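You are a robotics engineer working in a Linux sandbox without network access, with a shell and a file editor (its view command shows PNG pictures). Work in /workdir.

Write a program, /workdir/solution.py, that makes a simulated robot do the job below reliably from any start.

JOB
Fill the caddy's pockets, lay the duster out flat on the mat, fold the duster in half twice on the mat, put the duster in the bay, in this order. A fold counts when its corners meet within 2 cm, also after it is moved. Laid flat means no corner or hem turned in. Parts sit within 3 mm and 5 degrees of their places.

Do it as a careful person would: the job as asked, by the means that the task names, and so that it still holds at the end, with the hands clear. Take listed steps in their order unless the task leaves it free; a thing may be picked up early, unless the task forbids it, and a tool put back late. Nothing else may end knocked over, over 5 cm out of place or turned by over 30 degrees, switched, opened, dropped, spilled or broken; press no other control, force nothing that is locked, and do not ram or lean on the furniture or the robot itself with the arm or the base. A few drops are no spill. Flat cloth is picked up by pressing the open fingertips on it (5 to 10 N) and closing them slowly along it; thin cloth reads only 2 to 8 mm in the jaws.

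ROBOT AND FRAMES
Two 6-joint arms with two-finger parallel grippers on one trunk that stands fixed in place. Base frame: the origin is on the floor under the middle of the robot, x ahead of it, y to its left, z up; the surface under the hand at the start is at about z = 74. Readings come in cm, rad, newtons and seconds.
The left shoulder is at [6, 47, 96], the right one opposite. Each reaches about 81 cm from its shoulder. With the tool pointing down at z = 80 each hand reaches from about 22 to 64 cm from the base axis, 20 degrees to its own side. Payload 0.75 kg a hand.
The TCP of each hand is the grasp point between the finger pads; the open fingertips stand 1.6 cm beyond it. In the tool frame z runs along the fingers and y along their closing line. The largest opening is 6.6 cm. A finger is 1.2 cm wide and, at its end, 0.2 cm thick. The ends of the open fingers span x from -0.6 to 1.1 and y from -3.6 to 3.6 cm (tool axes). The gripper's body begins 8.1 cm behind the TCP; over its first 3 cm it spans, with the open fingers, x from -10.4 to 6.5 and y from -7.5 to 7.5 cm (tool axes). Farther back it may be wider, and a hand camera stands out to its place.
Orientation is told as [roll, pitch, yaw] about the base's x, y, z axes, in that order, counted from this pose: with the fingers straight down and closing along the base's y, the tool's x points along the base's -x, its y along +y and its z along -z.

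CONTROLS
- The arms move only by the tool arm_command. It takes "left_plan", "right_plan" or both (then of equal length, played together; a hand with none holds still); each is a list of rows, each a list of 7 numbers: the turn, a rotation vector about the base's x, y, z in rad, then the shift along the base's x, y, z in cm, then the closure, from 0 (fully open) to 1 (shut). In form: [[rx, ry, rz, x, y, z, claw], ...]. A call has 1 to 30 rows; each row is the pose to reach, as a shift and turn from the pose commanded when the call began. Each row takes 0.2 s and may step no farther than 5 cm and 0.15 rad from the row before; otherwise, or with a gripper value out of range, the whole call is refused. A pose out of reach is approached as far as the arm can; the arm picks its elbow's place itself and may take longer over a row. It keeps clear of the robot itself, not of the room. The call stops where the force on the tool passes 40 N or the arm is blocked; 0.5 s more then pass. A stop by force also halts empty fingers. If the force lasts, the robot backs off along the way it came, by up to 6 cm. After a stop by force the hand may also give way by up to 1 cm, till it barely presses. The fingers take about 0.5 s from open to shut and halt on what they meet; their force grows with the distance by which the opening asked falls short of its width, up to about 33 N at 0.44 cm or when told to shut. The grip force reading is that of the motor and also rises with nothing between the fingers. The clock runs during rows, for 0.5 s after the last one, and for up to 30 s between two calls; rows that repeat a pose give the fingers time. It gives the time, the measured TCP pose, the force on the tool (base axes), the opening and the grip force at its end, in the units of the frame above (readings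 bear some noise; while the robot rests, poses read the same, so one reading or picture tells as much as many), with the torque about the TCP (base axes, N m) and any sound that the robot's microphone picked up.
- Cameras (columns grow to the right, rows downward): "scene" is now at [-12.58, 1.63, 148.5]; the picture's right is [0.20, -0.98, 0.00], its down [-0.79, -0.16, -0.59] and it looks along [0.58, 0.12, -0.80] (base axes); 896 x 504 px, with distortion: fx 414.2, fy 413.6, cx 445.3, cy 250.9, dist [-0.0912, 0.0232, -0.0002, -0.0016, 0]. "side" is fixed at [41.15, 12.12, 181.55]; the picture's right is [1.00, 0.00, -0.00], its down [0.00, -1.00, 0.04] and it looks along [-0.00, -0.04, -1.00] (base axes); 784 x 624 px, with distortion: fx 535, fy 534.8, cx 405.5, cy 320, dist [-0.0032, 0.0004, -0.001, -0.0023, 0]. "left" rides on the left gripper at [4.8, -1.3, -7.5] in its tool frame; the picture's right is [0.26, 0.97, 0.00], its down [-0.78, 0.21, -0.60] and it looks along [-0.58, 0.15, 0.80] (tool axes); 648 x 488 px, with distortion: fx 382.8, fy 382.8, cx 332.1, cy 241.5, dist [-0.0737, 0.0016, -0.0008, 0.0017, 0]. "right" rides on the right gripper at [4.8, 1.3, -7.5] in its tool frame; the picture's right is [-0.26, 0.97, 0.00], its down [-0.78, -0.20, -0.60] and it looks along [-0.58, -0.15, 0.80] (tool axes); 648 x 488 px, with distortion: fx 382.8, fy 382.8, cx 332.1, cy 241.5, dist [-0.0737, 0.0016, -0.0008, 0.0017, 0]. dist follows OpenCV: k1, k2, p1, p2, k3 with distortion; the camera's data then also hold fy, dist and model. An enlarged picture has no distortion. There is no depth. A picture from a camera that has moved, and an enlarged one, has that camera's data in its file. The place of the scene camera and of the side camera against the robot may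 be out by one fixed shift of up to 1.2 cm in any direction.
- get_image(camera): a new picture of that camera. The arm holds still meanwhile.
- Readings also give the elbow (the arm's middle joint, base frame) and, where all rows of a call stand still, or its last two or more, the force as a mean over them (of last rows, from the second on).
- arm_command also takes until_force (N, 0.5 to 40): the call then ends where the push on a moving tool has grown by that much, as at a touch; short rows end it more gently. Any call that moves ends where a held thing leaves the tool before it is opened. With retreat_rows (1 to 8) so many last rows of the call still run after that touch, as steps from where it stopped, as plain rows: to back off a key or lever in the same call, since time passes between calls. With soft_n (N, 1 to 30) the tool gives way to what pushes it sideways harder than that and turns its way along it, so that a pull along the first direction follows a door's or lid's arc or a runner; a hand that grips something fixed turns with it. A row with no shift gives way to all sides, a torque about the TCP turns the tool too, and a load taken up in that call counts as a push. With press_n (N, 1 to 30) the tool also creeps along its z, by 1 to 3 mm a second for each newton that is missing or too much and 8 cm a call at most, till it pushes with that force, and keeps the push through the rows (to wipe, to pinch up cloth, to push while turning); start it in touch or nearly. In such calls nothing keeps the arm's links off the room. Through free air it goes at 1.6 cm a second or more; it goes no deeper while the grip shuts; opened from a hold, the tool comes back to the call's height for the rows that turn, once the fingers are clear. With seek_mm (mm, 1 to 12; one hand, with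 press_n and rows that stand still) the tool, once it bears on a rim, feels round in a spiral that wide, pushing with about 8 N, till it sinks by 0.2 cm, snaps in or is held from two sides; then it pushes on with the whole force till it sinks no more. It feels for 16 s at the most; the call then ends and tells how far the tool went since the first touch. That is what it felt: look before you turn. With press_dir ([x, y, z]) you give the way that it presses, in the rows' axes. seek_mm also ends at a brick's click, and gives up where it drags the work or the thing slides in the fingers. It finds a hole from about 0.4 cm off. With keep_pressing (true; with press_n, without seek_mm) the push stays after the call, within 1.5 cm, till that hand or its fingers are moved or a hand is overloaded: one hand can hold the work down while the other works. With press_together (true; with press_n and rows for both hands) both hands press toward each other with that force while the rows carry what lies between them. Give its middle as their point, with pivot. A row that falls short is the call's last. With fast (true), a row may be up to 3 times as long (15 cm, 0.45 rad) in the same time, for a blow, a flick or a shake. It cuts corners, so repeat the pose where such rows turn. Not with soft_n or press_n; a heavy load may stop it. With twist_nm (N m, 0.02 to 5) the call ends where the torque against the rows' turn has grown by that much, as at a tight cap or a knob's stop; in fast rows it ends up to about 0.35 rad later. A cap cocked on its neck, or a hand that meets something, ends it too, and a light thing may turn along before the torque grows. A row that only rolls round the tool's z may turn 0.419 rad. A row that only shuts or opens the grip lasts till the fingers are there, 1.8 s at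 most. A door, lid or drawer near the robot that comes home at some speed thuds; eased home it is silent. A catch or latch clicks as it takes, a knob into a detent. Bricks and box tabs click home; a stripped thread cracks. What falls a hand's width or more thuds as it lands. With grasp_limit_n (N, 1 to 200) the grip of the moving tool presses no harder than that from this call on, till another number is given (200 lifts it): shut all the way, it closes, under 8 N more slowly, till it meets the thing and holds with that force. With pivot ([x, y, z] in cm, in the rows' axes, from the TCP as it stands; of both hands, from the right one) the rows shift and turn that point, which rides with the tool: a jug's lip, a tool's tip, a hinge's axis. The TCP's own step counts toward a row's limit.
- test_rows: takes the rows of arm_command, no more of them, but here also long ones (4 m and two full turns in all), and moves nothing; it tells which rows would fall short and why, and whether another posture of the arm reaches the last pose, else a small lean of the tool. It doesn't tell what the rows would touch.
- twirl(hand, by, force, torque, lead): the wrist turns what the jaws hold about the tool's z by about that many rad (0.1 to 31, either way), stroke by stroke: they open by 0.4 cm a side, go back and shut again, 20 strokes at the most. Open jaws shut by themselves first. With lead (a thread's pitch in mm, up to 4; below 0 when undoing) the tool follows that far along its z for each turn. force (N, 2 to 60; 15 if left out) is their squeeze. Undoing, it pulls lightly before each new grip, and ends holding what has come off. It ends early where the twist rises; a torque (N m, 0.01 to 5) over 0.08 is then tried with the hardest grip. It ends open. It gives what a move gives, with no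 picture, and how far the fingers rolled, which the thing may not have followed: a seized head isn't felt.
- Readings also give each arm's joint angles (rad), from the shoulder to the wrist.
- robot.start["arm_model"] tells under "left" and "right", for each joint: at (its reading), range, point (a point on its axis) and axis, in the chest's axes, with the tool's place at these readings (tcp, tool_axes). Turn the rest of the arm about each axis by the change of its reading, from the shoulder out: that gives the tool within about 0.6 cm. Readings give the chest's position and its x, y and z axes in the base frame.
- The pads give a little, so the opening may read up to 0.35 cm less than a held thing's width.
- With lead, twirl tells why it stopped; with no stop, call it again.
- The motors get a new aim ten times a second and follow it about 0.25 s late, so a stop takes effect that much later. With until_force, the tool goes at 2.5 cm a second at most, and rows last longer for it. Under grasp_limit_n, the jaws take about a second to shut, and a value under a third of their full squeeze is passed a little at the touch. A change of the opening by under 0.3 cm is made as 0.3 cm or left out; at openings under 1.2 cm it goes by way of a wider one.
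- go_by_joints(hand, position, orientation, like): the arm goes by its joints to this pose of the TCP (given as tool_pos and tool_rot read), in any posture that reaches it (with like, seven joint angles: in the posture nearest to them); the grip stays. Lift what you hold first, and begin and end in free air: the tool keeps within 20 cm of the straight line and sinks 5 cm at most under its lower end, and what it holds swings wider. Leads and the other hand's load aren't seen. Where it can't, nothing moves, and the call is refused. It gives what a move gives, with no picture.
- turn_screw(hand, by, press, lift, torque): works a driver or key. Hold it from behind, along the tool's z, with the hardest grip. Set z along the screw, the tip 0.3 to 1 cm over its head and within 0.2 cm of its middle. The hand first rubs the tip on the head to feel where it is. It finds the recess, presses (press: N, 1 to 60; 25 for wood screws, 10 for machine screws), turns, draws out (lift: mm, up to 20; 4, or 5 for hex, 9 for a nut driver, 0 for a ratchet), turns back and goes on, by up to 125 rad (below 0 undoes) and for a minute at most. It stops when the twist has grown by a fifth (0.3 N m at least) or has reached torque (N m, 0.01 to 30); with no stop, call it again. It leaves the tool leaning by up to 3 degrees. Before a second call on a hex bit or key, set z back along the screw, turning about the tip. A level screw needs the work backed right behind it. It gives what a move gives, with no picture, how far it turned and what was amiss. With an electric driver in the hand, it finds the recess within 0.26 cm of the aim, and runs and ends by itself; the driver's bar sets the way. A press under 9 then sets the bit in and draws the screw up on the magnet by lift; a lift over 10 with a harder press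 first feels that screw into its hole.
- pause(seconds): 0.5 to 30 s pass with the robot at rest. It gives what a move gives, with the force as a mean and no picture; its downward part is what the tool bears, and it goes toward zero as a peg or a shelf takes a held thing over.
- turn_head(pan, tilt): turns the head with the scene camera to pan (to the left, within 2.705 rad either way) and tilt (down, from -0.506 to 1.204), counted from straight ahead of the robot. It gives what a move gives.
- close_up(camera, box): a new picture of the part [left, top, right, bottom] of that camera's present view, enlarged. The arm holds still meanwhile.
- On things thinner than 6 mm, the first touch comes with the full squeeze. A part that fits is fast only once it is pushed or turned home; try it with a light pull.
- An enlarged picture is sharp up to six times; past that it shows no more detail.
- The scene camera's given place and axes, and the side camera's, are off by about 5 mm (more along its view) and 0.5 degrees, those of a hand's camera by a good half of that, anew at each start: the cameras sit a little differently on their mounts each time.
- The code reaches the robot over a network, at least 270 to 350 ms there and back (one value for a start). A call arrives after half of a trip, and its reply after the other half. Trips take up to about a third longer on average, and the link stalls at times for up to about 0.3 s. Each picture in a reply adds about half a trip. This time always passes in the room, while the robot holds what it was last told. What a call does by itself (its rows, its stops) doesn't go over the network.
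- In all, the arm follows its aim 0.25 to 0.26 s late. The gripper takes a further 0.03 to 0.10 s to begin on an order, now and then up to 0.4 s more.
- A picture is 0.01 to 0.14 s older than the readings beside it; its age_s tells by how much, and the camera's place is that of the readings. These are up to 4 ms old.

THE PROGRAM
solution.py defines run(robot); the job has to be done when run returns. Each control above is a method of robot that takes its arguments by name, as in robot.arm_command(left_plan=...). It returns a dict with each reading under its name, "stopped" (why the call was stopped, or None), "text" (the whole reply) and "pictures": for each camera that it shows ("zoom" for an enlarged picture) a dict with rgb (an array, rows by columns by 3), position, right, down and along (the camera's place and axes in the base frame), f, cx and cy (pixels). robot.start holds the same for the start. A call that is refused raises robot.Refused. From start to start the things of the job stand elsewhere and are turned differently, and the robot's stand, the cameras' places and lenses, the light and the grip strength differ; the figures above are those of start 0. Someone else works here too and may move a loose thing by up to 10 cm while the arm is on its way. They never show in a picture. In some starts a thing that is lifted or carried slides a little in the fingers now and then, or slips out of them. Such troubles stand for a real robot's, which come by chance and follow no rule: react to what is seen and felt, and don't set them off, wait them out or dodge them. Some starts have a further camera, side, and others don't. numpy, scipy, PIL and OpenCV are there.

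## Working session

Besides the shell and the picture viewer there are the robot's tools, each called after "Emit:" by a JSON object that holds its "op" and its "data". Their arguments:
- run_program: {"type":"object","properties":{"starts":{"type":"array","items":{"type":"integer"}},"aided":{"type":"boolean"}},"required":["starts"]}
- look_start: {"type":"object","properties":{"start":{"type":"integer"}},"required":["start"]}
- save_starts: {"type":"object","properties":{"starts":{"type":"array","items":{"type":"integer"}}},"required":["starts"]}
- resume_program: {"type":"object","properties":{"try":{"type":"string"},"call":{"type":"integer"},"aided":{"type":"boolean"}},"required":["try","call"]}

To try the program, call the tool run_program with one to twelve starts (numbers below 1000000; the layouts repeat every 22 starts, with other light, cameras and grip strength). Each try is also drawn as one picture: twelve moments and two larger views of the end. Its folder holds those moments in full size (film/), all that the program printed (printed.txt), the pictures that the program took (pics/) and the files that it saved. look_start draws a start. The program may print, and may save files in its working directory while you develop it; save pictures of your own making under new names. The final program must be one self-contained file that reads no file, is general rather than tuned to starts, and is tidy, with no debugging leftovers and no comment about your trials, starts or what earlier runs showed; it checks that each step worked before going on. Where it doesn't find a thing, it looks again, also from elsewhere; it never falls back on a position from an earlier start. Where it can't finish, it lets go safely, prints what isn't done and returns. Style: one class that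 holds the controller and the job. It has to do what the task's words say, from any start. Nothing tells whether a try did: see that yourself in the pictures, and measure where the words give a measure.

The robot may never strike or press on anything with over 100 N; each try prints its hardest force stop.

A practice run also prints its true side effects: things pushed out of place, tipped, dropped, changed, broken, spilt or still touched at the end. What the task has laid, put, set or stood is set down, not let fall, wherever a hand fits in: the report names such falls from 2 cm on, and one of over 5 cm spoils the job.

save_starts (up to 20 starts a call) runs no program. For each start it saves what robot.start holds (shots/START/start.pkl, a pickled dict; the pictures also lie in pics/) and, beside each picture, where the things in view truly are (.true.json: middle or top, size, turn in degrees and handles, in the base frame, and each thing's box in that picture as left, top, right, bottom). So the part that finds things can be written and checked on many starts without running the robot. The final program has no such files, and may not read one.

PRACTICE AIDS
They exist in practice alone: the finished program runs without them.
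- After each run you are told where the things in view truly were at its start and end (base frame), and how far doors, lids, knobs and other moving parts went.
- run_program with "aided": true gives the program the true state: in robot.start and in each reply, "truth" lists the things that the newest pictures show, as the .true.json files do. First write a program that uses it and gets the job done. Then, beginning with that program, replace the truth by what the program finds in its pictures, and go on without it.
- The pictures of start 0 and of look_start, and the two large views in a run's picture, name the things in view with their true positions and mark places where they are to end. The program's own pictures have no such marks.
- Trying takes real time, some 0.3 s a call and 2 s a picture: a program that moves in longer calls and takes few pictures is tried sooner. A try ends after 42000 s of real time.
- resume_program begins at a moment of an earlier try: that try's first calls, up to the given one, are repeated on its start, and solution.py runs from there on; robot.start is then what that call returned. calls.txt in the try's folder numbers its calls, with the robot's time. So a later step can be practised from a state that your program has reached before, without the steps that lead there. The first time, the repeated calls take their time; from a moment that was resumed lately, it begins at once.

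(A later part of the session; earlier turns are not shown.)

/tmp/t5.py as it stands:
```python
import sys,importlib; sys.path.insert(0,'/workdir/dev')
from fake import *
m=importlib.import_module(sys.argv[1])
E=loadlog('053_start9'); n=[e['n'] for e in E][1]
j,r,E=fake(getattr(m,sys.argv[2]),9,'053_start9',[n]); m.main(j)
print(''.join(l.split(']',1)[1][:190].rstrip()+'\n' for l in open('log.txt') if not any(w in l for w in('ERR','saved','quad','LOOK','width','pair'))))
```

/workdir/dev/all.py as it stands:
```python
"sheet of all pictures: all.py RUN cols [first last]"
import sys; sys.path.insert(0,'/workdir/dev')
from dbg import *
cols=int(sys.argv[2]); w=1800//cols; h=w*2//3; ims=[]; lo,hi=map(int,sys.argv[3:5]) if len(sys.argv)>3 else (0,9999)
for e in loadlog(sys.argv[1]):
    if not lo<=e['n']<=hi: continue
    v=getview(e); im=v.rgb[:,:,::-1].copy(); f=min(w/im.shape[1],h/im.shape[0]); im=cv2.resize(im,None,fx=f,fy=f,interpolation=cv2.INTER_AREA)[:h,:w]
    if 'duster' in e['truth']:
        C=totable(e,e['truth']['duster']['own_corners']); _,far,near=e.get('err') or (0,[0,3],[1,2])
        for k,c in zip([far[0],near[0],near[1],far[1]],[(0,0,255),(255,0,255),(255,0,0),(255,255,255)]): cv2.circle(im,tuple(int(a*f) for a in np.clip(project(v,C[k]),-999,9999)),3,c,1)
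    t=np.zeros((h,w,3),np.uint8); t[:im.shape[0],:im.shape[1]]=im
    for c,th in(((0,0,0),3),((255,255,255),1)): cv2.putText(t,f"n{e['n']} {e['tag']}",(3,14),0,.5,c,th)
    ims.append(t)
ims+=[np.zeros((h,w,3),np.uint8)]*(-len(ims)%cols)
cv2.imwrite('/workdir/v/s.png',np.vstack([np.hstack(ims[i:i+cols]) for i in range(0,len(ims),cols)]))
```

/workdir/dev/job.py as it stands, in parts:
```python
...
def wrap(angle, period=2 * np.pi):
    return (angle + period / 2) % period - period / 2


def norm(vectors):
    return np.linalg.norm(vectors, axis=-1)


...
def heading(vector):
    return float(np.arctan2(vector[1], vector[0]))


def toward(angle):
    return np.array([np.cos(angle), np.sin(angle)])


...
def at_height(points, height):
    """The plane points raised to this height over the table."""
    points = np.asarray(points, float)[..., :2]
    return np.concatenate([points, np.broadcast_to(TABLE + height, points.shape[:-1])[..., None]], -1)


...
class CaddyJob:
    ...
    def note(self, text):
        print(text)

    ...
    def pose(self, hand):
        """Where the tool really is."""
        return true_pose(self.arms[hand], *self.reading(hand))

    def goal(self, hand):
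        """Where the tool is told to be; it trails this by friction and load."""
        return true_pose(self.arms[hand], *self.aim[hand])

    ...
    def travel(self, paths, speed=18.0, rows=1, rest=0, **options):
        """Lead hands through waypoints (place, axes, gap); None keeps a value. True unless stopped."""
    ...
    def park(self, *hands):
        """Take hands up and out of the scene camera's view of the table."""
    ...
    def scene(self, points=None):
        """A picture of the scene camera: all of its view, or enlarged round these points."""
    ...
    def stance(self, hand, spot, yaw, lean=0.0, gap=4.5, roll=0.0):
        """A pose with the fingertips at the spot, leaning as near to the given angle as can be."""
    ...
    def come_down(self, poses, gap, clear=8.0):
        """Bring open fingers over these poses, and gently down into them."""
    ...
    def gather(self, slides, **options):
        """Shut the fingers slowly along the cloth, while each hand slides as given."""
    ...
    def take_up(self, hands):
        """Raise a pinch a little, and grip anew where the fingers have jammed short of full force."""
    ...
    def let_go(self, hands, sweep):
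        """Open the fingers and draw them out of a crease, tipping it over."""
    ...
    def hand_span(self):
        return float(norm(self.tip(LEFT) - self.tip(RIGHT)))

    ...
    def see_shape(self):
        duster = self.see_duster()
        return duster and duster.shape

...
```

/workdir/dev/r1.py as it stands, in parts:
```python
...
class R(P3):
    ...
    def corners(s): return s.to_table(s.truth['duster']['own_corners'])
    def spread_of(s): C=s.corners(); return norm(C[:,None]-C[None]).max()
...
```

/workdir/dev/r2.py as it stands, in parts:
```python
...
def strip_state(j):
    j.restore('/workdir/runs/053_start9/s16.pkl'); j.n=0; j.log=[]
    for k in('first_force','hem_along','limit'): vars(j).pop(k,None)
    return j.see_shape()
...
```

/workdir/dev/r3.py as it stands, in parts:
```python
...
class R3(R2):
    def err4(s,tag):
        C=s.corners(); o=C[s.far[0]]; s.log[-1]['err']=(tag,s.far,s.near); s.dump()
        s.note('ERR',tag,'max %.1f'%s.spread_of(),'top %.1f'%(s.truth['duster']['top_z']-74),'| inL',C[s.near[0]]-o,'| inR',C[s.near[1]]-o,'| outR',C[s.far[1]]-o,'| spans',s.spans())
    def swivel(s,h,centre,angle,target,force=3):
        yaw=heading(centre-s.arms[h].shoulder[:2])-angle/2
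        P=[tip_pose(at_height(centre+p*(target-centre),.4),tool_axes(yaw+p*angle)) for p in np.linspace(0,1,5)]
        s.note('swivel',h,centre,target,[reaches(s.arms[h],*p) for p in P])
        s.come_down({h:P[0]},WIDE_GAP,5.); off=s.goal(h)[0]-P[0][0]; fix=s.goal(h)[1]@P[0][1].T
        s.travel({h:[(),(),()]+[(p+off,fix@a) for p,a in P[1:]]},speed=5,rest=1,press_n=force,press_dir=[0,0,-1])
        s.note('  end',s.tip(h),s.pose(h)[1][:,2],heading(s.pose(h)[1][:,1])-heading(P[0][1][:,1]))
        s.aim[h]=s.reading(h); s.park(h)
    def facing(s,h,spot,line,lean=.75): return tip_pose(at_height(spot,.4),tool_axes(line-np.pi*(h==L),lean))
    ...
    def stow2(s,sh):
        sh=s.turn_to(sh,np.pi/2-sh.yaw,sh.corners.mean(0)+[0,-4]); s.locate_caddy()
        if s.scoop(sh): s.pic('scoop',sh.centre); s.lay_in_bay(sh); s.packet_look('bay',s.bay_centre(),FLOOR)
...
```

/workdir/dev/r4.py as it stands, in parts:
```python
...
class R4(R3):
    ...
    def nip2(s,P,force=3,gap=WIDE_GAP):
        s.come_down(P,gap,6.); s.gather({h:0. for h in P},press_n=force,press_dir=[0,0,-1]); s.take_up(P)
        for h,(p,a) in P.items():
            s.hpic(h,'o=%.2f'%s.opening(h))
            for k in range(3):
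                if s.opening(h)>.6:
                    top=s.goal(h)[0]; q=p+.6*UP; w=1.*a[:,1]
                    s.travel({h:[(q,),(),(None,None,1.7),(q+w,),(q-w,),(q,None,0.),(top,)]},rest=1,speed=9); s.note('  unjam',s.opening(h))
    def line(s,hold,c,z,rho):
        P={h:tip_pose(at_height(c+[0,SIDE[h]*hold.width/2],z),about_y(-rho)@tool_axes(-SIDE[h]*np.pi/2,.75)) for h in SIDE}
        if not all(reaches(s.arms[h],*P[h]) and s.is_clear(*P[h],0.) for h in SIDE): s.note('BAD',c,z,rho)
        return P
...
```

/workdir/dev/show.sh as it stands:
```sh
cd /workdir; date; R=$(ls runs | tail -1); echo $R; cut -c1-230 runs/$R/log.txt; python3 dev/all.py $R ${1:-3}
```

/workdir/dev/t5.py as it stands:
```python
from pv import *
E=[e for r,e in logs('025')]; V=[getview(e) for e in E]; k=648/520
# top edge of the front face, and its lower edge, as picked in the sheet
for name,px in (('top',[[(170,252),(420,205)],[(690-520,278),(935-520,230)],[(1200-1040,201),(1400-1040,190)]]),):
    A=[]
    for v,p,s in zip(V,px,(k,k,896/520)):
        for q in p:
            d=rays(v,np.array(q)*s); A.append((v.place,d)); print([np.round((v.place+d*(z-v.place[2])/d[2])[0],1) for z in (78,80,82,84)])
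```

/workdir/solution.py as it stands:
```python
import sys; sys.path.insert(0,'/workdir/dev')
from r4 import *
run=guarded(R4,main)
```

```bash
sh /workdir/dev/show.sh 4
```

```text
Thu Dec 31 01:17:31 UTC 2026
072_start9
[1|p1|t506|r2] LOOK 0.51 at [-2.4   2.59] [15.05 29.79 15.01 29.38] -3 [0.49 1.22 0.42 0.1 ] 1.12 0.03 true 0.51 top 1.8 [29.1, 0.4, 29.2, 0.9, 28.9, 29.4]
[1|p1|t506|r2] swivel right [37.26 -3.4 ] [41. -3.] [True, True, True, True, True]
[4|p1|t515|r16]   at r e=[-0.02  0.1   0.12] lean=0 F=1.6
[5|p1|t520|r52]   end [40.8  -2.44 73.98] [-0.    0.03 -1.  ] -4.426079260182931
[7|p2|t524|r68] LOOK 0.49 at [0.65 3.77] [30.04 15.01 27.48 14.76] -1 [1.37 0.24 0.9  0.09] 1.16 0.18 true 0.49 top 1.9 [29.2, 0.4, 29.3, 0.6, 29.0, 29.5]
[7|p2|t524|r68] ERR turned max 29.5 top 1.9 | inL [ 0.3 -0.5 -0.1] | inR [29.5 -1.2 -0.1] | outR [29.3 -0.9  0. ] | spans [29.31 29.21]
[10|p2|t533|r82]   at r e=[-0.03 -0.04 -0.19] lean=43 F=3.2
[11|p2|t537|r101]    STOPPED stopped in row 13 (right hand): the held thing left the tool; the commanded pose is now the measured one
[14|p2|t541|r126]   up r [40.13 -7.45 76.  ] o=0.29 g=22.1
[16|p4|t541|r132] ERR seed max 29.2 top 4.2 | inL [ 0.4 -0.  -0.1] | inR [29.21  1.5  -0.1 ] | outR [29.01  1.6   0.  ] | spans [29.05 28.84]
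[19|p4|t550|r171]   at l e=[ 0.   -0.1   0.05] lean=32 F=1.3
[21|p4|t556|r214]   up l [40.67  2.75 75.13] o=0.97 g=30.0
[23|p5|t560|r231]   unjam 0.44
[24|p6|t560|r234] ERR nip max 23.4 top 4.7 | inL [-0.3 -0.2 -0.1] | inR [23.01  1.62 -0.1 ] | outR [21.61  2.22  0.  ] | spans [21.72 23.38]
[26|p7|t563|r255] ERR hang max 4.8 top 19.0 | inL [ 1.6   0.59 -1.  ] | inR [ 0.91  4.3  -1.4 ] | outR [0.12 4.8  0.1 ] | spans [4.8  3.79]
[26|p7|t563|r255]    H 12.0
[30|p8|t569|r285] ERR A 45 max 11.2 top 4.6 | inL [8.31 1.47 0.  ] | inR [9.72 5.47 0.  ] | outR [7.82 6.87 0.  ] | spans [10.41  4.24]
[32|p9|t573|r309] ERR hang max 5.4 top 19.0 | inL [ 2.9  -1.31 -1.  ] | inR [ 1.21  2.   -1.8 ] | outR [-0.79  2.6  -0.2 ] | spans [2.73 3.8 ]
[32|p9|t573|r309]    H 12.3
[37|p10|t580|r345] ERR B 45 roll.2 max 7.5 top 4.1 | inL [ 4.1  -0.41  0.  ] | inR [7.21 1.97 0.2 ] | outR [5.11 4.18 0.  ] | spans [6.61 3.93]
[39|p11|t584|r370] ERR hang max 5.0 top 18.8 | inL [ 2.3  -0.71 -0.5 ] | inR [ 0.71  1.5  -2.1 ] | outR [-1.19  2.9  -0.2 ] | spans [3.14 3.16]
[39|p11|t584|r370]    H 12.4
[43|p12|t590|r410] ERR C steep max 5.1 top 5.8 | inL [ 1.8  -0.11  0.  ] | inR [4.41 2.48 0.2 ] | outR [2.12 4.59 0.  ] | spans [5.06 3.68]
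[45|p13|t594|r434] ERR hang max 4.6 top 18.6 | inL [ 1.5  -0.41 -0.6 ] | inR [ 0.81  1.8  -1.9 ] | outR [-1.09  3.4  -0.1 ] | spans [3.57 2.65]
[45|p13|t594|r434]    H 12.6
[50|p14|t601|r479] ERR D out 45 roll max 6.7 top 4.1 | inL [-0.9 -0.8  0. ] | inR [-0.6  1.3 -0.3] | outR [ 3.61  4.09 -0.1 ] | spans [5.46 2.14]
[52|p15|t606|r506] ERR hang max 5.1 top 18.4 | inL [ 0.6 -0.3 -1. ] | inR [ 2.41  2.59 -1.8 ] | outR [2.02 4.39 0.5 ] | spans [4.86 3.51]
[52|p15|t606|r506]    H 13.0
[57|p16|t613|r545] ERR E out drag roll max 5.7 top 4.0 | inL [-0.5  0.9 -0.3] | inR [-0.19  3.   -0.8 ] | outR [ 2.82  4.99 -0.4 ] | spans [5.74 2.18]
[59|p17|t617|r571] ERR hang max 6.3 top 18.7 | inL [ 1.   0.5 -1.1] | inR [ 2.71  3.19 -1.4 ] | outR [3.32 5.19 1.1 ] | spans [6.26 3.2 ]
[59|p17|t617|r571]    H 12.3
[63|p18|t623|r604] ERR F out steep roll max 6.6 top 3.9 | inL [-0.7  1.1 -0.2] | inR [-0.59  3.1  -0.9 ] | outR [ 3.42  5.59 -0.4 ] | spans [6.56 2.12]
[66|p19|t630|r621] LOOK 0.30 at [1.45 4.59] [18.77 19.15 14.78 14.4 ] -0 [1.51 3.73 1.07 0.19] 2.77 0.29 true 0.28 top 3.0 [2.2, 4.8, 6.7, 1.4, 6.2, 3.4]
[66|p19|t630|r621] ERR free max 6.7 top 3.0 | inL [-0.7  1.1 -0.6] | inR [-0.59  3.2  -1.1 ] | outR [ 3.42  5.79 -0.4 ] | spans [6.73 2.16]
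```

View /workdir/v/s.png

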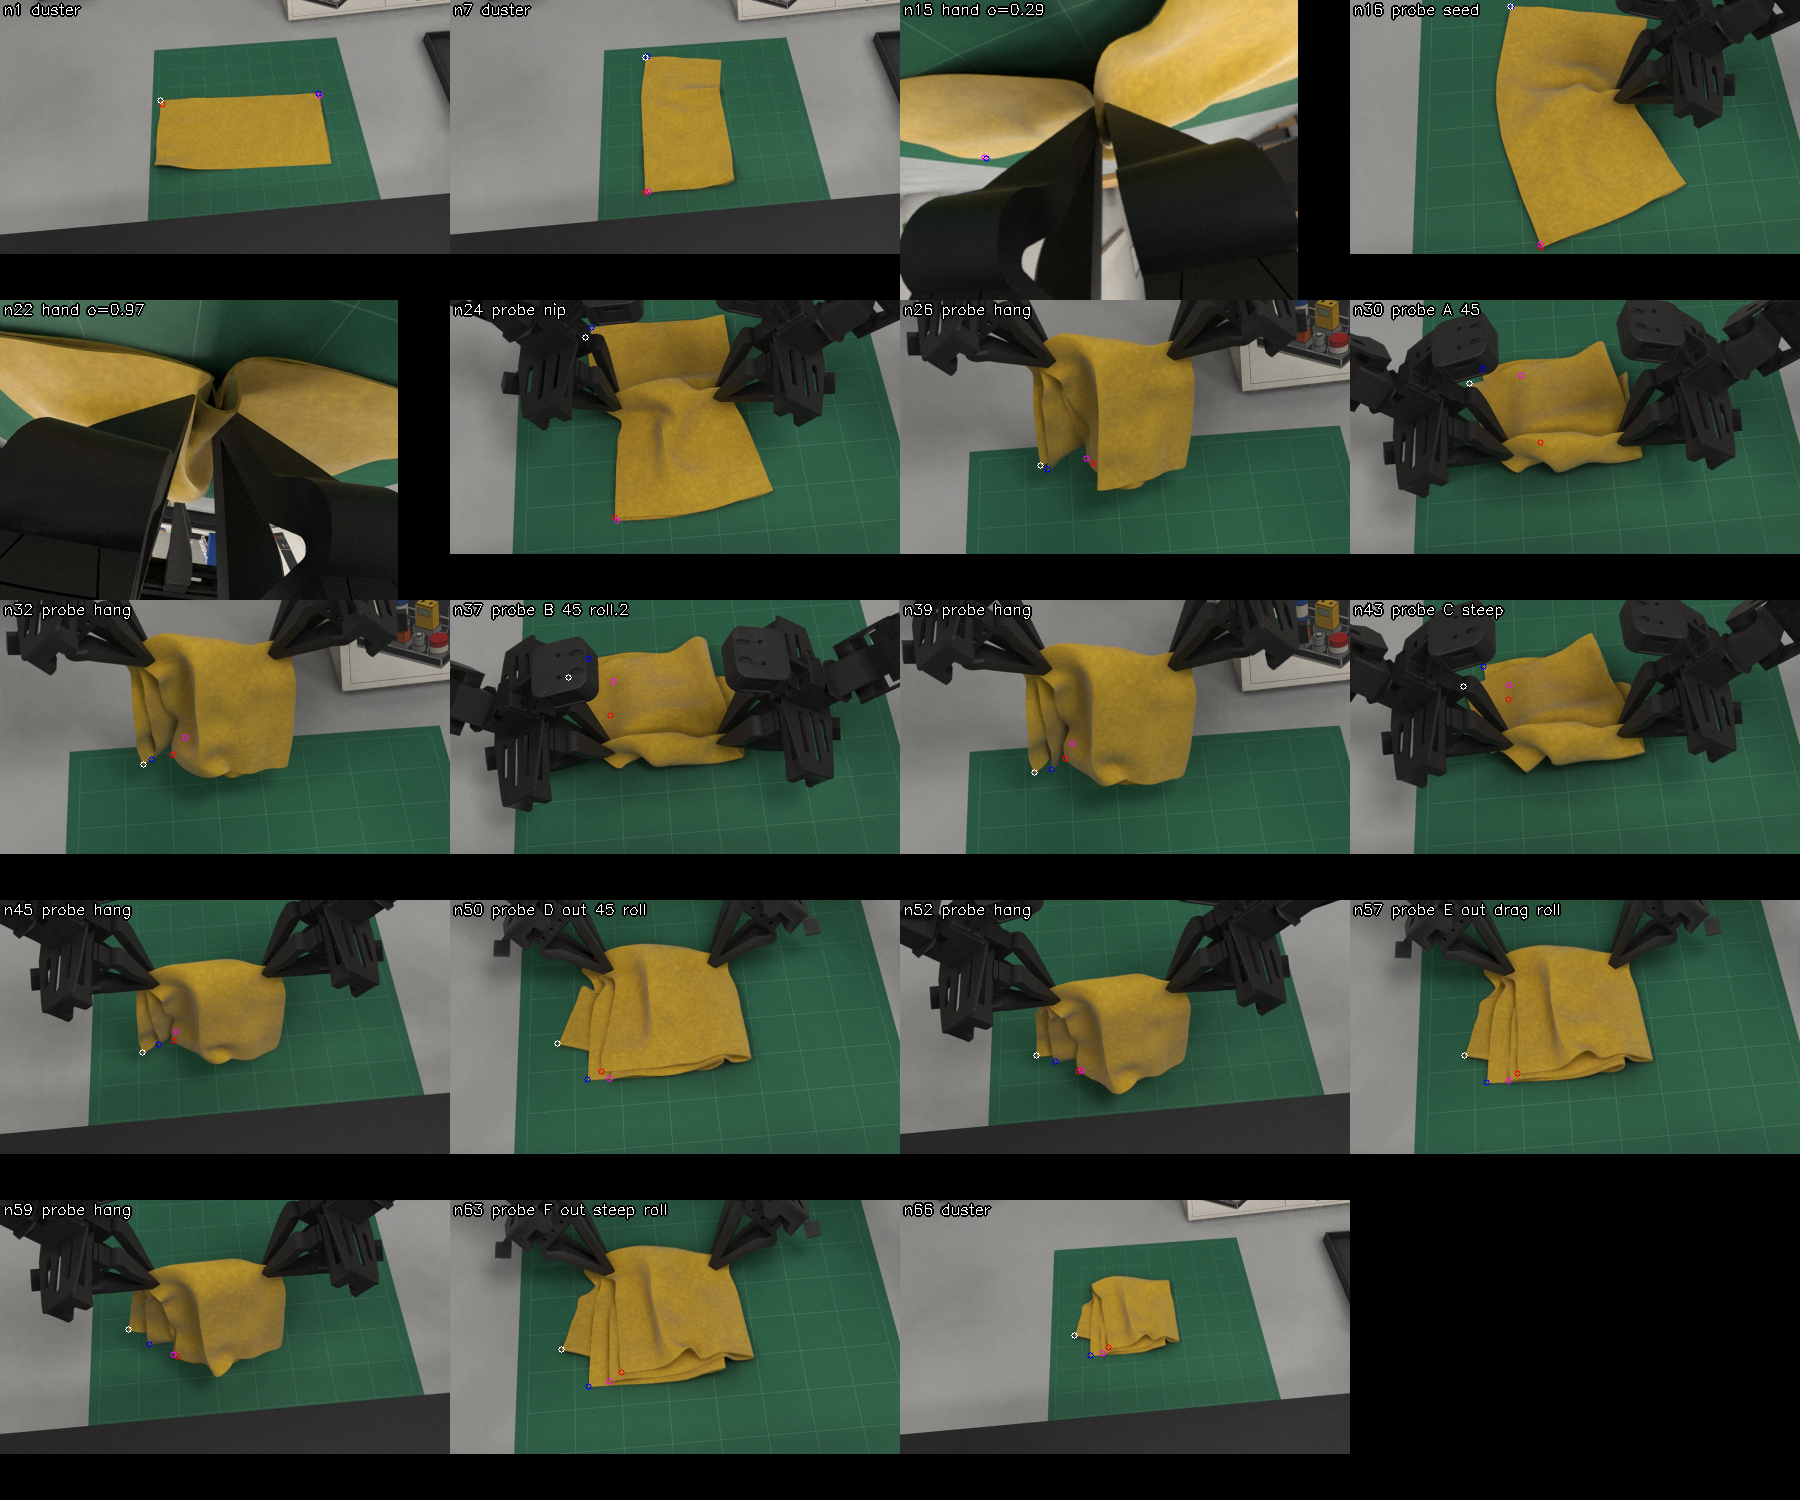

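```bash
cd /workdir; cat > dev/r5.py <<'E'
from r4 import *
class R5(R4):
    def turn_to(s,sh,angle,target,force=3):
        for k in range(5):
            c=sh.corners.mean(0); goal=sh.yaw+angle; step=np.clip(1.1*angle,-1,1); s.swivel(L if c[1]+target[1]>0 else R_,c,step,target,force)
            old=sh.yaw; sh=s.see_shape(); s.err4('turned'); angle-=wrap(sh.yaw-old-.7*step,np.pi/2)+.7*step
            if abs(angle)<.2 and norm(sh.corners.mean(0)-target)<3: break
        return sh
    def go(s,hold,pts,speed=10):
        for x,z,rho in pts:
            P=s.line(hold,np.array([x,-2.]),z,rho); s.travel({h:[(p+(s.goal(h)[0]-s.pose(h)[0])*UP,a)] for h,(p,a) in P.items()},speed=speed)
    def up(s,hold,x):
        mid=(s.tip(L)+s.tip(R_))[:2]/2
        s.travel({h:[s.line(hold,(mid+[x,-2])/2,11,0.)[h],s.line(hold,np.array([x,-2.]),15.5,0.)[h]] for h in SIDE},speed=12,rest=3)
        s.tag='probe hang'; s.scene(box([x,-2],14,10.)); s.err4('hang'); H=s.tip(R_)[2]-s.corners()[:,2].min(); s.note('   H %.1f'%H); return H
def main(j):
    sh=j.turn_to(strip_state(j),np.pi/2+.05,np.array([41.,-3.]))
    ends={L:sh.corners[:2].mean(0),R_:sh.corners[2:].mean(0)}; line=heading(ends[L]-ends[R_]); u=toward(line); c=sh.corners.mean(0)
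    j.nip2({R_:j.facing(R_,ends[R_]+1.8*u,line),L:j.facing(L,ends[L]-2.4*u,line)},4); j.pic('nip',c)
    hold=Bag(width=j.hand_span()+.8)
    H=j.up(hold,58.); j.go(hold,[(57,H-.5,.2),(49,H-2.5,.3),(41.5,1.5,.25)]); j.pic('down',[46,-2])
    j.go(hold,[(36,1.5,.15)]); j.pic('drag5',[41,-2]); j.go(hold,[(29,1.5,0.)]); j.pic('drag12',[34,-2])
    H=j.up(hold,58.); j.go(hold,[(57,H-.5,.2),(51,H-2.5,.3),(45,4.,.3)]); j.pic('down4',[48,-2]); j.go(hold,[(36,4.,.2)]); j.pic('drag4',[41,-2]); j.go(hold,[(30,1.2,0.)]); j.pic('low',[34,-2])
    j.let_go(SIDE,np.array([-3.5,0])); sh=j.see_shape(); j.err4('free')
E
sed -i 's/r4 import/r5 import/; s/R4/R5/' solution.py; python3 /tmp/t5.py r5 R5 | tail -8
```

```text
 swivel right [37.26 -3.41] [41. -3.] [True, True, True, True, True]
   at r e=[ 0. -0.  0.] lean=0 F=0.3
   end [41.  -3.  74.4] [-0. -0. -1.] 1.0000000000000009
   at r e=[ 0.  0. -0.] lean=43 F=0.3 l e=[0. 0. 0.] lean=43 F=-1.1
   up r [ 36.52 -16.38  77.2 ] o=0.4 g=30 l [37.96  8.97 77.2 ] o=0.4 g=30
    H 14.7
    H 14.7
```

Emit:
{"op": "resume_program", "data": {"try": "053_start9", "call": 243, "aided": true}}

```text
start 9: the program ran to its end; ended at 597 s after 45 calls; force stops 0; side effects: none; picture: runs/073_start9/film.png
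truly, at the start (base frame, cm): lens cleaner bottle middle [56.5, -36.7, 78.8], turned 165.0 degrees; pocket line tester middle [27.2, -33.4, 77.4], turned 69.0 degrees; pocket torch middle [35.5, -31.1, 77.8], turned 45.0 degrees; fuse case middle [42.3, -34.2, 75.8], turned 6.0 degrees; spare lock relay middle [41.6, -25.8, 75.9], turned 62.0 degrees; spare push switch middle [48.1, -28.5, 75.8], turned -164.0 degrees; small screw pot middle [50.2, -36.2, 76.0], turned -158.0 degrees; duster middle [39.4, 13.9, 75.5], its own corners [[44.1, 20.2, 74.1], [40.2, 14.9, 74.1], [29.0, 5.1, 74.1], [29.5, 14.5, 74.1]], 28% lying open; mat top [39.6, -6.0, 74.0], turned -90.0 degrees; bay top [45.6, -52.5, 74.4], turned -90.0 degrees; service caddy middle [38.8, -52.5, 75.2], turned -90.0 degrees; leaflet middle [74.3, -35.7, 87.3], turned -87.0 degrees
truly, at the end (base frame, cm): lens cleaner bottle middle [32.6, -45.7, 79.2], turned 164.0 degrees; pocket line tester middle [32.7, -52.5, 77.8], turned 89.0 degrees; pocket torch middle [32.6, -59.4, 78.2], turned 43.0 degrees; fuse case middle [26.0, -45.1, 76.2], turned -90.0 degrees; spare lock relay middle [26.0, -50.4, 76.3], turned 90.0 degrees; spare push switch middle [26.1, -54.9, 76.2], turned 46.0 degrees; small screw pot middle [26.0, -59.9, 76.4], turned 171.0 degrees; duster middle [33.8, -2.0, 74.5], its own corners [[41.1, 3.0, 74.1], [42.1, 5.3, 74.1], [38.2, 8.1, 74.1], [39.0, 4.1, 74.1]], 32% lying open; mat top [39.6, -6.0, 74.0], turned -90.0 degrees; bay top [45.7, -52.5, 74.4], turned -90.0 degrees; service caddy middle [38.8, -52.5, 75.2], turned -90.0 degrees
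```

```bash
sh /workdir/dev/show.sh 4
```

```text
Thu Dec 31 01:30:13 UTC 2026
073_start9
[1|p1|t506|r2] LOOK 0.51 at [-2.4   2.59] [15.05 29.79 15.01 29.38] -3 [0.49 1.22 0.42 0.1 ] 1.12 0.03 true 0.51 top 1.8 [29.1, 0.4, 29.2, 0.9, 28.9, 29.4]
[1|p1|t506|r2] swivel right [37.26 -3.4 ] [41. -3.] [True, True, True, True, True]
[4|p1|t515|r11]   at r e=[0.05 0.25 0.02] lean=0 F=1.6
[5|p1|t518|r23]   end [40.74 -2.42 73.97] [ 0.    0.02 -1.  ] 1.0038038310350745
[7|p2|t522|r33] LOOK 0.51 at [1.35 4.33] [15.17 29.38 14.85 29.47] 40 [0.55 1.29 0.27 0.38] 1.05 0.02 true 0.51 top 1.8 [29.0, 0.3, 29.0, 0.8, 28.8, 29.3]
[7|p2|t522|r33] ERR turned max 29.3 top 1.8 | inL [-0.4 -0.7 -0.1] | inR [ 18.62 -22.56  -0.1 ] | outR [ 18.62 -22.26   0.  ] | spans [29.03 28.98]
[7|p2|t522|r33] swivel right [41.   -1.68] [41. -3.] [True, True, True, True, True]
[10|p2|t530|r45]   at r e=[ 0.12  0.1  -0.1 ] lean=0 F=1.2
[11|p2|t533|r64]   end [40.97 -2.57 73.97] [ 0.    0.02 -1.  ] 0.9637802421311674
[13|p3|t538|r80] LOOK 0.50 at [1.35 3.29] [29.8  14.77 29.22 14.71] -6 [0.66 0.11 0.91 0.05] 0.59 0.07 true 0.51 top 1.4 [29.0, 0.4, 29.1, 0.7, 28.7, 29.4]
[13|p3|t538|r80] ERR turned max 29.4 top 1.4 | inL [ 0.3 -0.6 -0.1] | inR [29.19 -3.3  -0.1 ] | outR [28.89 -3.1   0.  ] | spans [29.06 29.02]
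[16|p3|t547|r106]   at r e=[ 0.04  0.02 -0.02] lean=43 F=1.6 l e=[-0.17 -0.05 -0.04] lean=43 F=3.4
[18|p3|t554|r168]   up r [40.21 -8.09 75.14] o=0.29 g=31.8 l [41.48  2.06 74.99] o=1.13 g=29.7
[21|p5|t559|r238]   unjam 0.38
[22|p6|t559|r245] ERR nip max 24.5 top 4.3 | inL [-1.  -0.7  0. ] | inR [23.5  -0.78  0.  ] | outR [19.71  2.13  0.  ] | spans [19.82 24.5 ]
[22|p6|t559|r245] BAD [58. -2.] 15.5 0.0
[22|p6|t559|r245] BAD [58. -2.] 15.5 0.0
[24|p7|t563|r307] ERR hang max 7.1 top 19.3 | inL [ 1.8  -1.41 -2.  ] | inR [ 4.4   1.28 -2.2 ] | outR [3.91 4.09 2.  ] | spans [6.   3.75]
[24|p7|t563|r307]    H 12.8
[28|p8|t568|r358] ERR down max 6.0 top 6.7 | inL [ 2.39 -1.51  0.  ] | inR [3.7  1.09 0.  ] | outR [-0.29  3.9   0.  ] | spans [3.91 2.91]
[30|p9|t570|r375] ERR drag5 max 6.7 top 4.2 | inL [ 2.09 -1.61  0.  ] | inR [3.   1.19 0.  ] | outR [-1.29  4.2   0.  ] | spans [4.4  2.94]
[32|p10|t572|r400] ERR drag12 max 6.8 top 4.8 | inL [ 2.09 -1.61  0.  ] | inR [2.9  1.29 0.  ] | outR [-1.29  4.3   0.  ] | spans [4.49 3.01]
[32|p10|t572|r400] BAD [58. -2.] 15.5 0.0
[32|p10|t572|r400] BAD [58. -2.] 15.5 0.0
[34|p11|t577|r456] ERR hang max 6.6 top 19.0 | inL [ 1.6  -1.31 -1.6 ] | inR [ 3.5   0.89 -1.8 ] | outR [3.01 3.89 2.2 ] | spans [5.39 2.91]
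[34|p11|t577|r456]    H 12.8
[38|p12|t583|r518] ERR down4 max 5.9 top 8.1 | inL [ 2.2  -1.01  0.  ] | inR [3.1  1.19 0.  ] | outR [-0.69  4.1   0.  ] | spans [4.16 2.38]
[40|p13|t585|r540] ERR drag4 max 6.0 top 7.2 | inL [ 2.1  -1.01  0.  ] | inR [3.1  1.19 0.  ] | outR [-0.79  4.2   0.  ] | spans [4.28 2.42]
[42|p14|t587|r563] ERR low max 6.1 top 5.8 | inL [ 2.1  -1.21  0.  ] | inR [3.1  1.09 0.  ] | outR [-0.79  4.2   0.  ] | spans [4.28 2.51]
[45|p15|t596|r594] LOOK 0.30 at [-5.13  4.02] [16.41 15.24 17.06 19.32] 3 [3.66 0.6  1.28 3.02] 2.93 0.24 true 0.32 top 2.9 [2.5, 4.8, 4.1, 2.4, 5.9, 3.3]
[45|p15|t596|r594] ERR free max 5.9 top 2.9 | inL [ 2.1  -1.11  0.  ] | inR [3.1  1.19 0.  ] | outR [-0.79  4.    0.  ] | spans [4.08 2.51]
```

View /workdir/v/s.png

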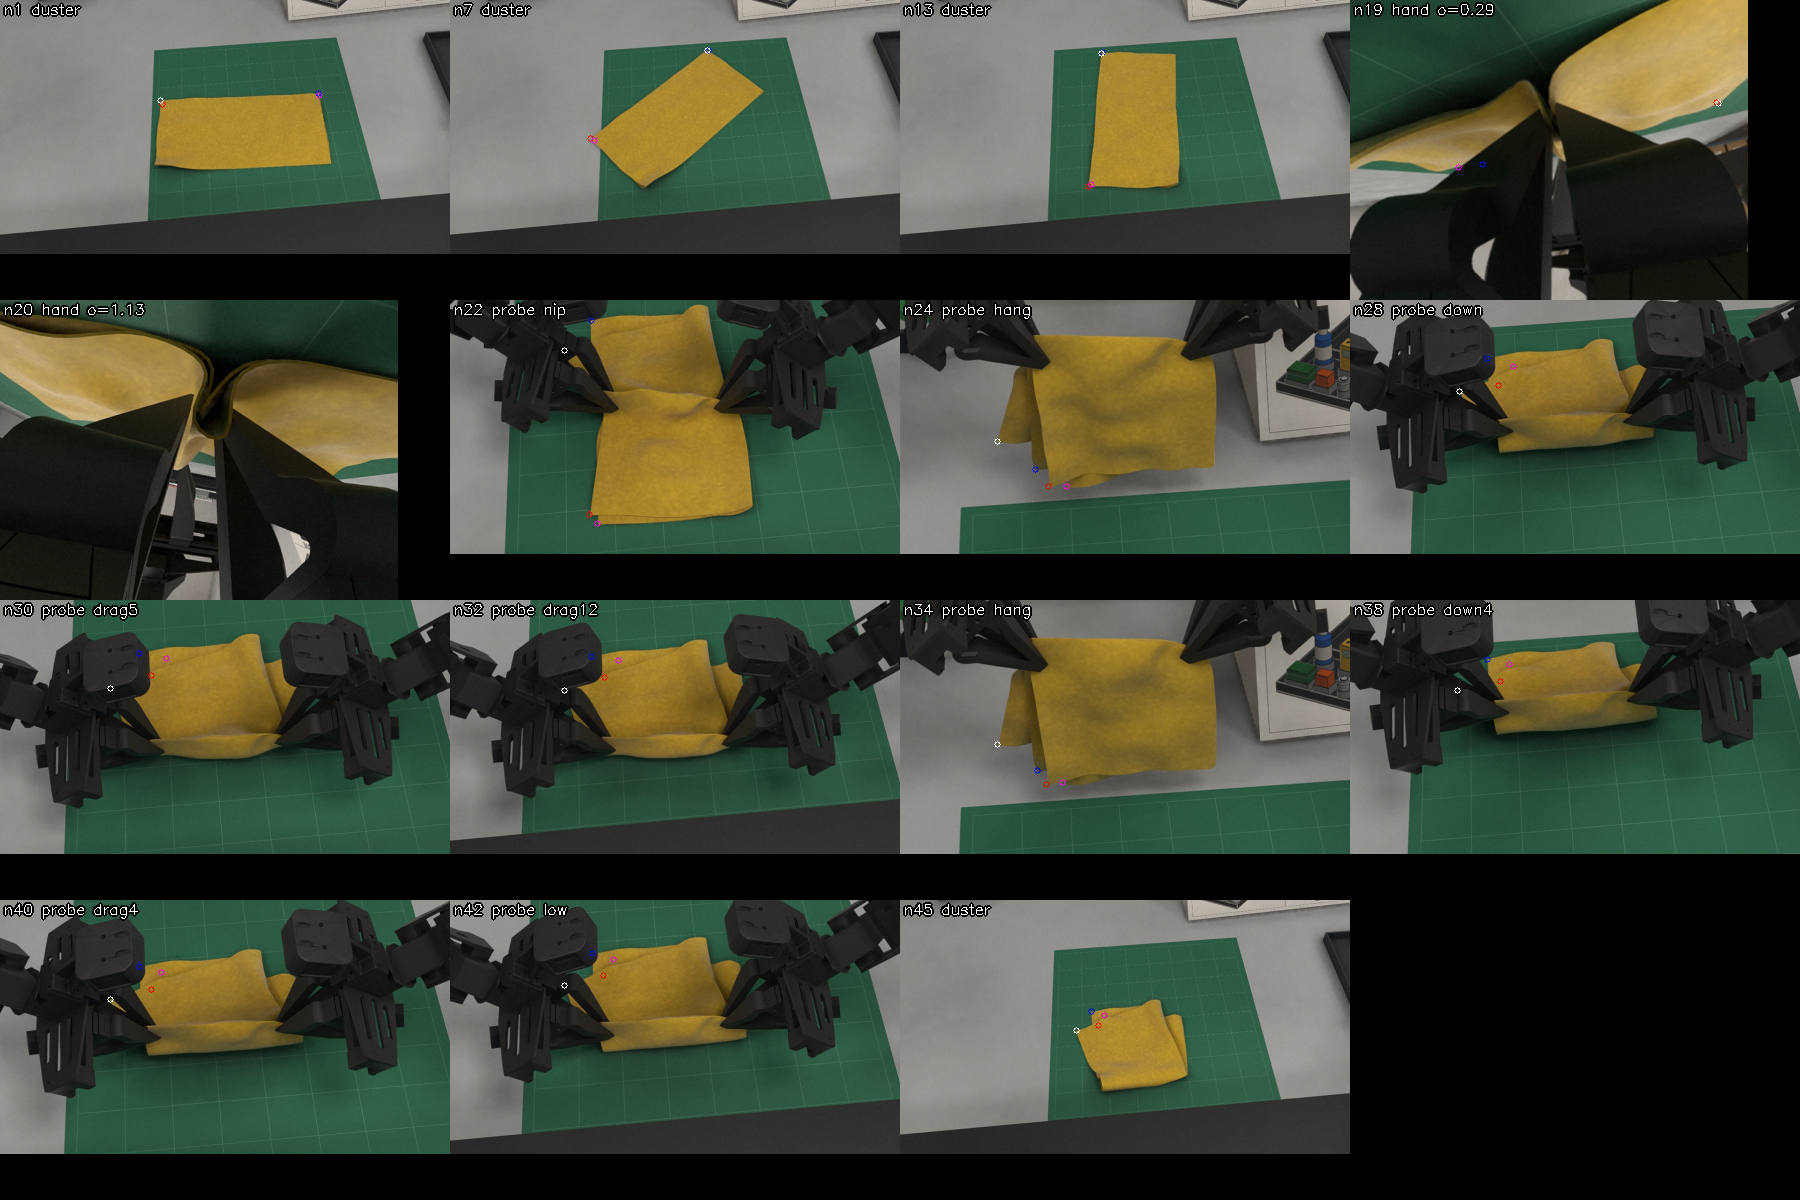

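```bash
cd /workdir; cat > dev/r6.py <<'E'
from r5 import *
class R6(R5):
    def ridge(s,h,spot,line,force,lift,tag):
        pose=s.stance(h,at_height(spot,.4),line-np.pi*(h==L),gap=WIDE_GAP)
        s.come_down({h:pose},WIDE_GAP,5.); s.gather({h:0.},press_n=force,press_dir=[0,0,-1]); s.take_up([h]); s.pic(tag+' held',spot)
        s.travel({h:[(pose[0]+lift*UP,),(pose[0]+.5*UP,),(None,None,2.),(pose[0]+7*UP,)]},speed=9)
    def straddle2(s,P,gap=5.):
        s.come_down(P,gap,6.); s.pic('astride',np.mean([p for p,_ in P.values()],0)[:2]); s.gather({h:0. for h in P}); s.take_up(P)
def main(j):
    sh=j.turn_to(strip_state(j),np.pi/2+.05,np.array([41.,-3.]))
    ends={L:sh.corners[:2].mean(0),R_:sh.corners[2:].mean(0)}; line=heading(ends[L]-ends[R_]); u=toward(line); c=sh.corners.mean(0)
    j.ridge(R_,ends[R_]+1.2*u,line,4,4.,'seed'); j.ridge(R_,ends[R_]+9*u,line,3,3.,'nip'); j.park(R_); j.pic('ridge',c)
    j.straddle2({h:(p+.25*UP,a) for h,(p,a) in {R_:j.facing(R_,ends[R_]+2.2*u,line),L:j.facing(L,ends[L]-2.4*u,line)}.items()}); j.pic('held',c)
    hold=Bag(width=j.hand_span()+.8)
    H=j.up(hold,54.); j.go(hold,[(53,H-.5,.2),(45,H-2.5,.3),(37.5,1.5,.2),(34,1.2,.12)]); j.pic('down',[40,-2])
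    j.let_go(SIDE,np.array([-3.5,0])); sh=j.see_shape(); j.err4('free')
    if j.spread_of()<3.5: j.stow2(sh)
E
sed -i 's/r5 import/r6 import/; s/R5/R6/' solution.py; python3 /tmp/t5.py r6 R6 | tail -8
```

```text
   at r e=[0. 0. 0.] lean=-1 F=0.3
   up r [ 36.49 -16.98  77.2 ] o=0.4 g=30
   at r e=[ 0. -0. -0.] lean=-1 F=0.3
   up r [36.93 -9.19 77.2 ] o=0.4 g=30
   at r e=[-0.  0.  0.] lean=43 F=0.3 l e=[0. 0. 0.] lean=43 F=-1.1
   up r [ 36.55 -15.98  77.45] o=0.4 g=30 l [37.96  8.97 77.45] o=0.4 g=30
    H 14.7
```

Emit:
{"op": "resume_program", "data": {"try": "053_start9", "call": 243, "aided": true}}

```text
start 9: the program ran to its end; ended at 625 s after 47 calls; force stops 0; side effects: none; picture: runs/074_start9/film.png
truly, at the start (base frame, cm): lens cleaner bottle middle [56.5, -36.7, 78.8], turned 165.0 degrees; pocket line tester middle [27.2, -33.4, 77.4], turned 69.0 degrees; pocket torch middle [35.5, -31.1, 77.8], turned 45.0 degrees; fuse case middle [42.3, -34.2, 75.8], turned 6.0 degrees; spare lock relay middle [41.6, -25.8, 75.9], turned 62.0 degrees; spare push switch middle [48.1, -28.5, 75.8], turned -164.0 degrees; small screw pot middle [50.2, -36.2, 76.0], turned -158.0 degrees; duster middle [39.4, 13.9, 75.5], its own corners [[44.1, 20.2, 74.1], [40.2, 14.9, 74.1], [29.0, 5.1, 74.1], [29.5, 14.5, 74.1]], 28% lying open; mat top [39.6, -6.0, 74.0], turned -90.0 degrees; bay top [45.6, -52.5, 74.4], turned -90.0 degrees; service caddy middle [38.8, -52.5, 75.2], turned -90.0 degrees; leaflet middle [74.3, -35.7, 87.3], turned -87.0 degrees
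truly, at the end (base frame, cm): lens cleaner bottle middle [32.6, -45.7, 79.2], turned 164.0 degrees; pocket line tester middle [32.7, -52.5, 77.8], turned 89.0 degrees; pocket torch middle [32.6, -59.4, 78.2], turned 43.0 degrees; fuse case middle [26.0, -45.1, 76.2], turned -90.0 degrees; spare lock relay middle [26.0, -50.4, 76.3], turned 90.0 degrees; spare push switch middle [26.1, -54.9, 76.2], turned 46.0 degrees; small screw pot middle [26.0, -59.9, 76.4], turned 171.0 degrees; duster middle [35.6, -3.4, 74.7], its own corners [[42.2, 1.7, 74.1], [44.9, 1.5, 74.3], [43.9, 2.9, 74.2], [41.1, 2.9, 74.1]], 27% lying open; mat top [39.6, -6.0, 74.0], turned -90.0 degrees; bay top [45.7, -52.5, 74.4], turned -90.0 degrees; service caddy middle [38.8, -52.5, 75.2], turned -90.0 degrees
```

```bash
sh /workdir/dev/show.sh 4
```

```text
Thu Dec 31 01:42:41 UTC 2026
074_start9
[1|p1|t506|r2] LOOK 0.51 at [-2.4   2.59] [15.05 29.79 15.01 29.38] -3 [0.49 1.22 0.42 0.1 ] 1.12 0.03 true 0.51 top 1.8 [29.1, 0.4, 29.2, 0.9, 28.9, 29.4]
[1|p1|t506|r2] swivel right [37.26 -3.4 ] [41. -3.] [True, True, True, True, True]
[4|p1|t515|r18]   at r e=[-0.04  0.1  -0.05] lean=0 F=1.7
[5|p1|t518|r36]   end [40.8  -2.48 74.  ] [-0.    0.02 -1.  ] 0.9981026926085725
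[7|p2|t522|r51] LOOK 0.51 at [1.38 4.21] [15.16 29.61 14.87 29.36] 40 [0.39 1.38 0.31 0.34] 1.16 0.02 true 0.51 top 1.7 [28.8, 0.4, 28.8, 0.8, 28.5, 29.1]
[7|p2|t522|r51] ERR turned max 29.1 top 1.7 | inL [-0.3 -0.7 -0.1] | inR [ 18.42 -22.56  -0.1 ] | outR [ 18.42 -22.16   0.  ] | spans [28.82 28.79]
[7|p2|t522|r51] swivel right [41.02 -1.8 ] [41. -3.] [True, True, True, True, True]
[10|p2|t530|r67]   at r e=[0.14 0.07 0.08] lean=0 F=2.2
[11|p2|t533|r93]   end [41.1  -2.78 73.99] [-0.    0.02 -1.  ] 0.9551528147136896
[13|p3|t538|r115] LOOK 0.51 at [1.32 3.39] [29.99 14.89 28.98 14.71] -4 [0.66 0.18 0.88 0.1 ] 0.57 0.07 true 0.51 top 1.6 [29.2, 0.3, 29.3, 0.7, 28.9, 29.5]
[13|p3|t538|r115] ERR turned max 29.5 top 1.6 | inL [ 0.3 -0.6 -0.1] | inR [29.39 -2.5  -0.1 ] | outR [29.19 -2.3   0.  ] | spans [29.28 29.16]
[16|p3|t545|r133]   at r e=[0.03 0.15 0.05] lean=-1 F=2.1
[18|p3|t557|r231]   up r [39.86 -8.83 75.08] o=0.25 g=32.1
[19|p4|t557|r234] ERR seed held max 29.3 top 2.9 | inL [ 0.3 -0.4 -0.1] | inR [29.19 -2.8  -0.1 ] | outR [28.99 -2.6   0.  ] | spans [29.11 28.99]
[23|p4|t565|r257]   at r e=[0.05 0.1  0.01] lean=-1 F=-0.3
[25|p4|t576|r370]   up r [40.88 -1.18 74.58] o=0.29 g=31.7
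[26|p5|t576|r374] ERR nip held max 23.4 top 6.5 | inL [ 0.2 -0.4 -0.1] | inR [23.19 -2.88 -0.1 ] | outR [22.49 -2.38  0.1 ] | spans [22.62 23.12]
[29|p6|t583|r410] ERR ridge max 22.5 top 2.8 | inL [ 0.3 -0.4 -0.1] | inR [22.29 -3.18 -0.1 ] | outR [21.69 -2.58  0.  ] | spans [21.84 22.17]
[32|p6|t592|r444]   at r e=[0.11 0.1  0.03] lean=43 F=2.9 l e=[ 0.05 -0.13 -0.01] lean=43 F=1.7
[33|p7|t592|r448] ERR astride max 22.1 top 2.6 | inL [ 0.1 -0.4 -0.1] | inR [21.89 -2.88 -0.1 ] | outR [21.19 -2.37  0.  ] | spans [21.32 21.93]
[35|p7|t603|r522]   up r [40.46 -7.58 76.36] o=0.67 g=15.5 l [41.41  2.31 76.1 ] o=1.22 g=29.8
[36|p8|t603|r527] ERR held max 19.4 top 4.7 | inL [ 0.4 -0.  -0.1] | inR [19.29 -2.27 -0.1 ] | outR [18.3  -1.36  0.  ] | spans [18.35 19.03]
[38|p9|t606|r565] ERR hang max 4.7 top 18.0 | inL [ 1.6  -0.31 -0.4 ] | inR [ 3.5  -0.71 -3.  ] | outR [ 3.9   0.69 -1.8 ] | spans [4.35 3.24]
[38|p9|t606|r565]    H 11.8
[43|p10|t614|r619] ERR down max 4.2 top 3.5 | inL [ 1.  -1.1 -0.1] | inR [ 3.89 -1.61 -0.1 ] | outR [ 3.   -0.11 -0.1 ] | spans [3.   2.94]
[47|p11|t625|r654] LOOK 0.26 at [-2.91  2.26] [16.22 15.74 12.61 15.52] -6 [1.25 0.66 0.52 0.58] 0.90 0.19 true 0.27 top 4.0 [2.7, 1.7, 2.8, 1.6, 2.1, 4.1]
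[47|p11|t625|r654] ERR free max 4.1 top 4.0 | inL [ 1.1 -1.2  0. ] | inR [ 3.8  -1.41  0.2 ] | outR [ 2.8  -0.01  0.1 ] | spans [2.8  2.71]
```

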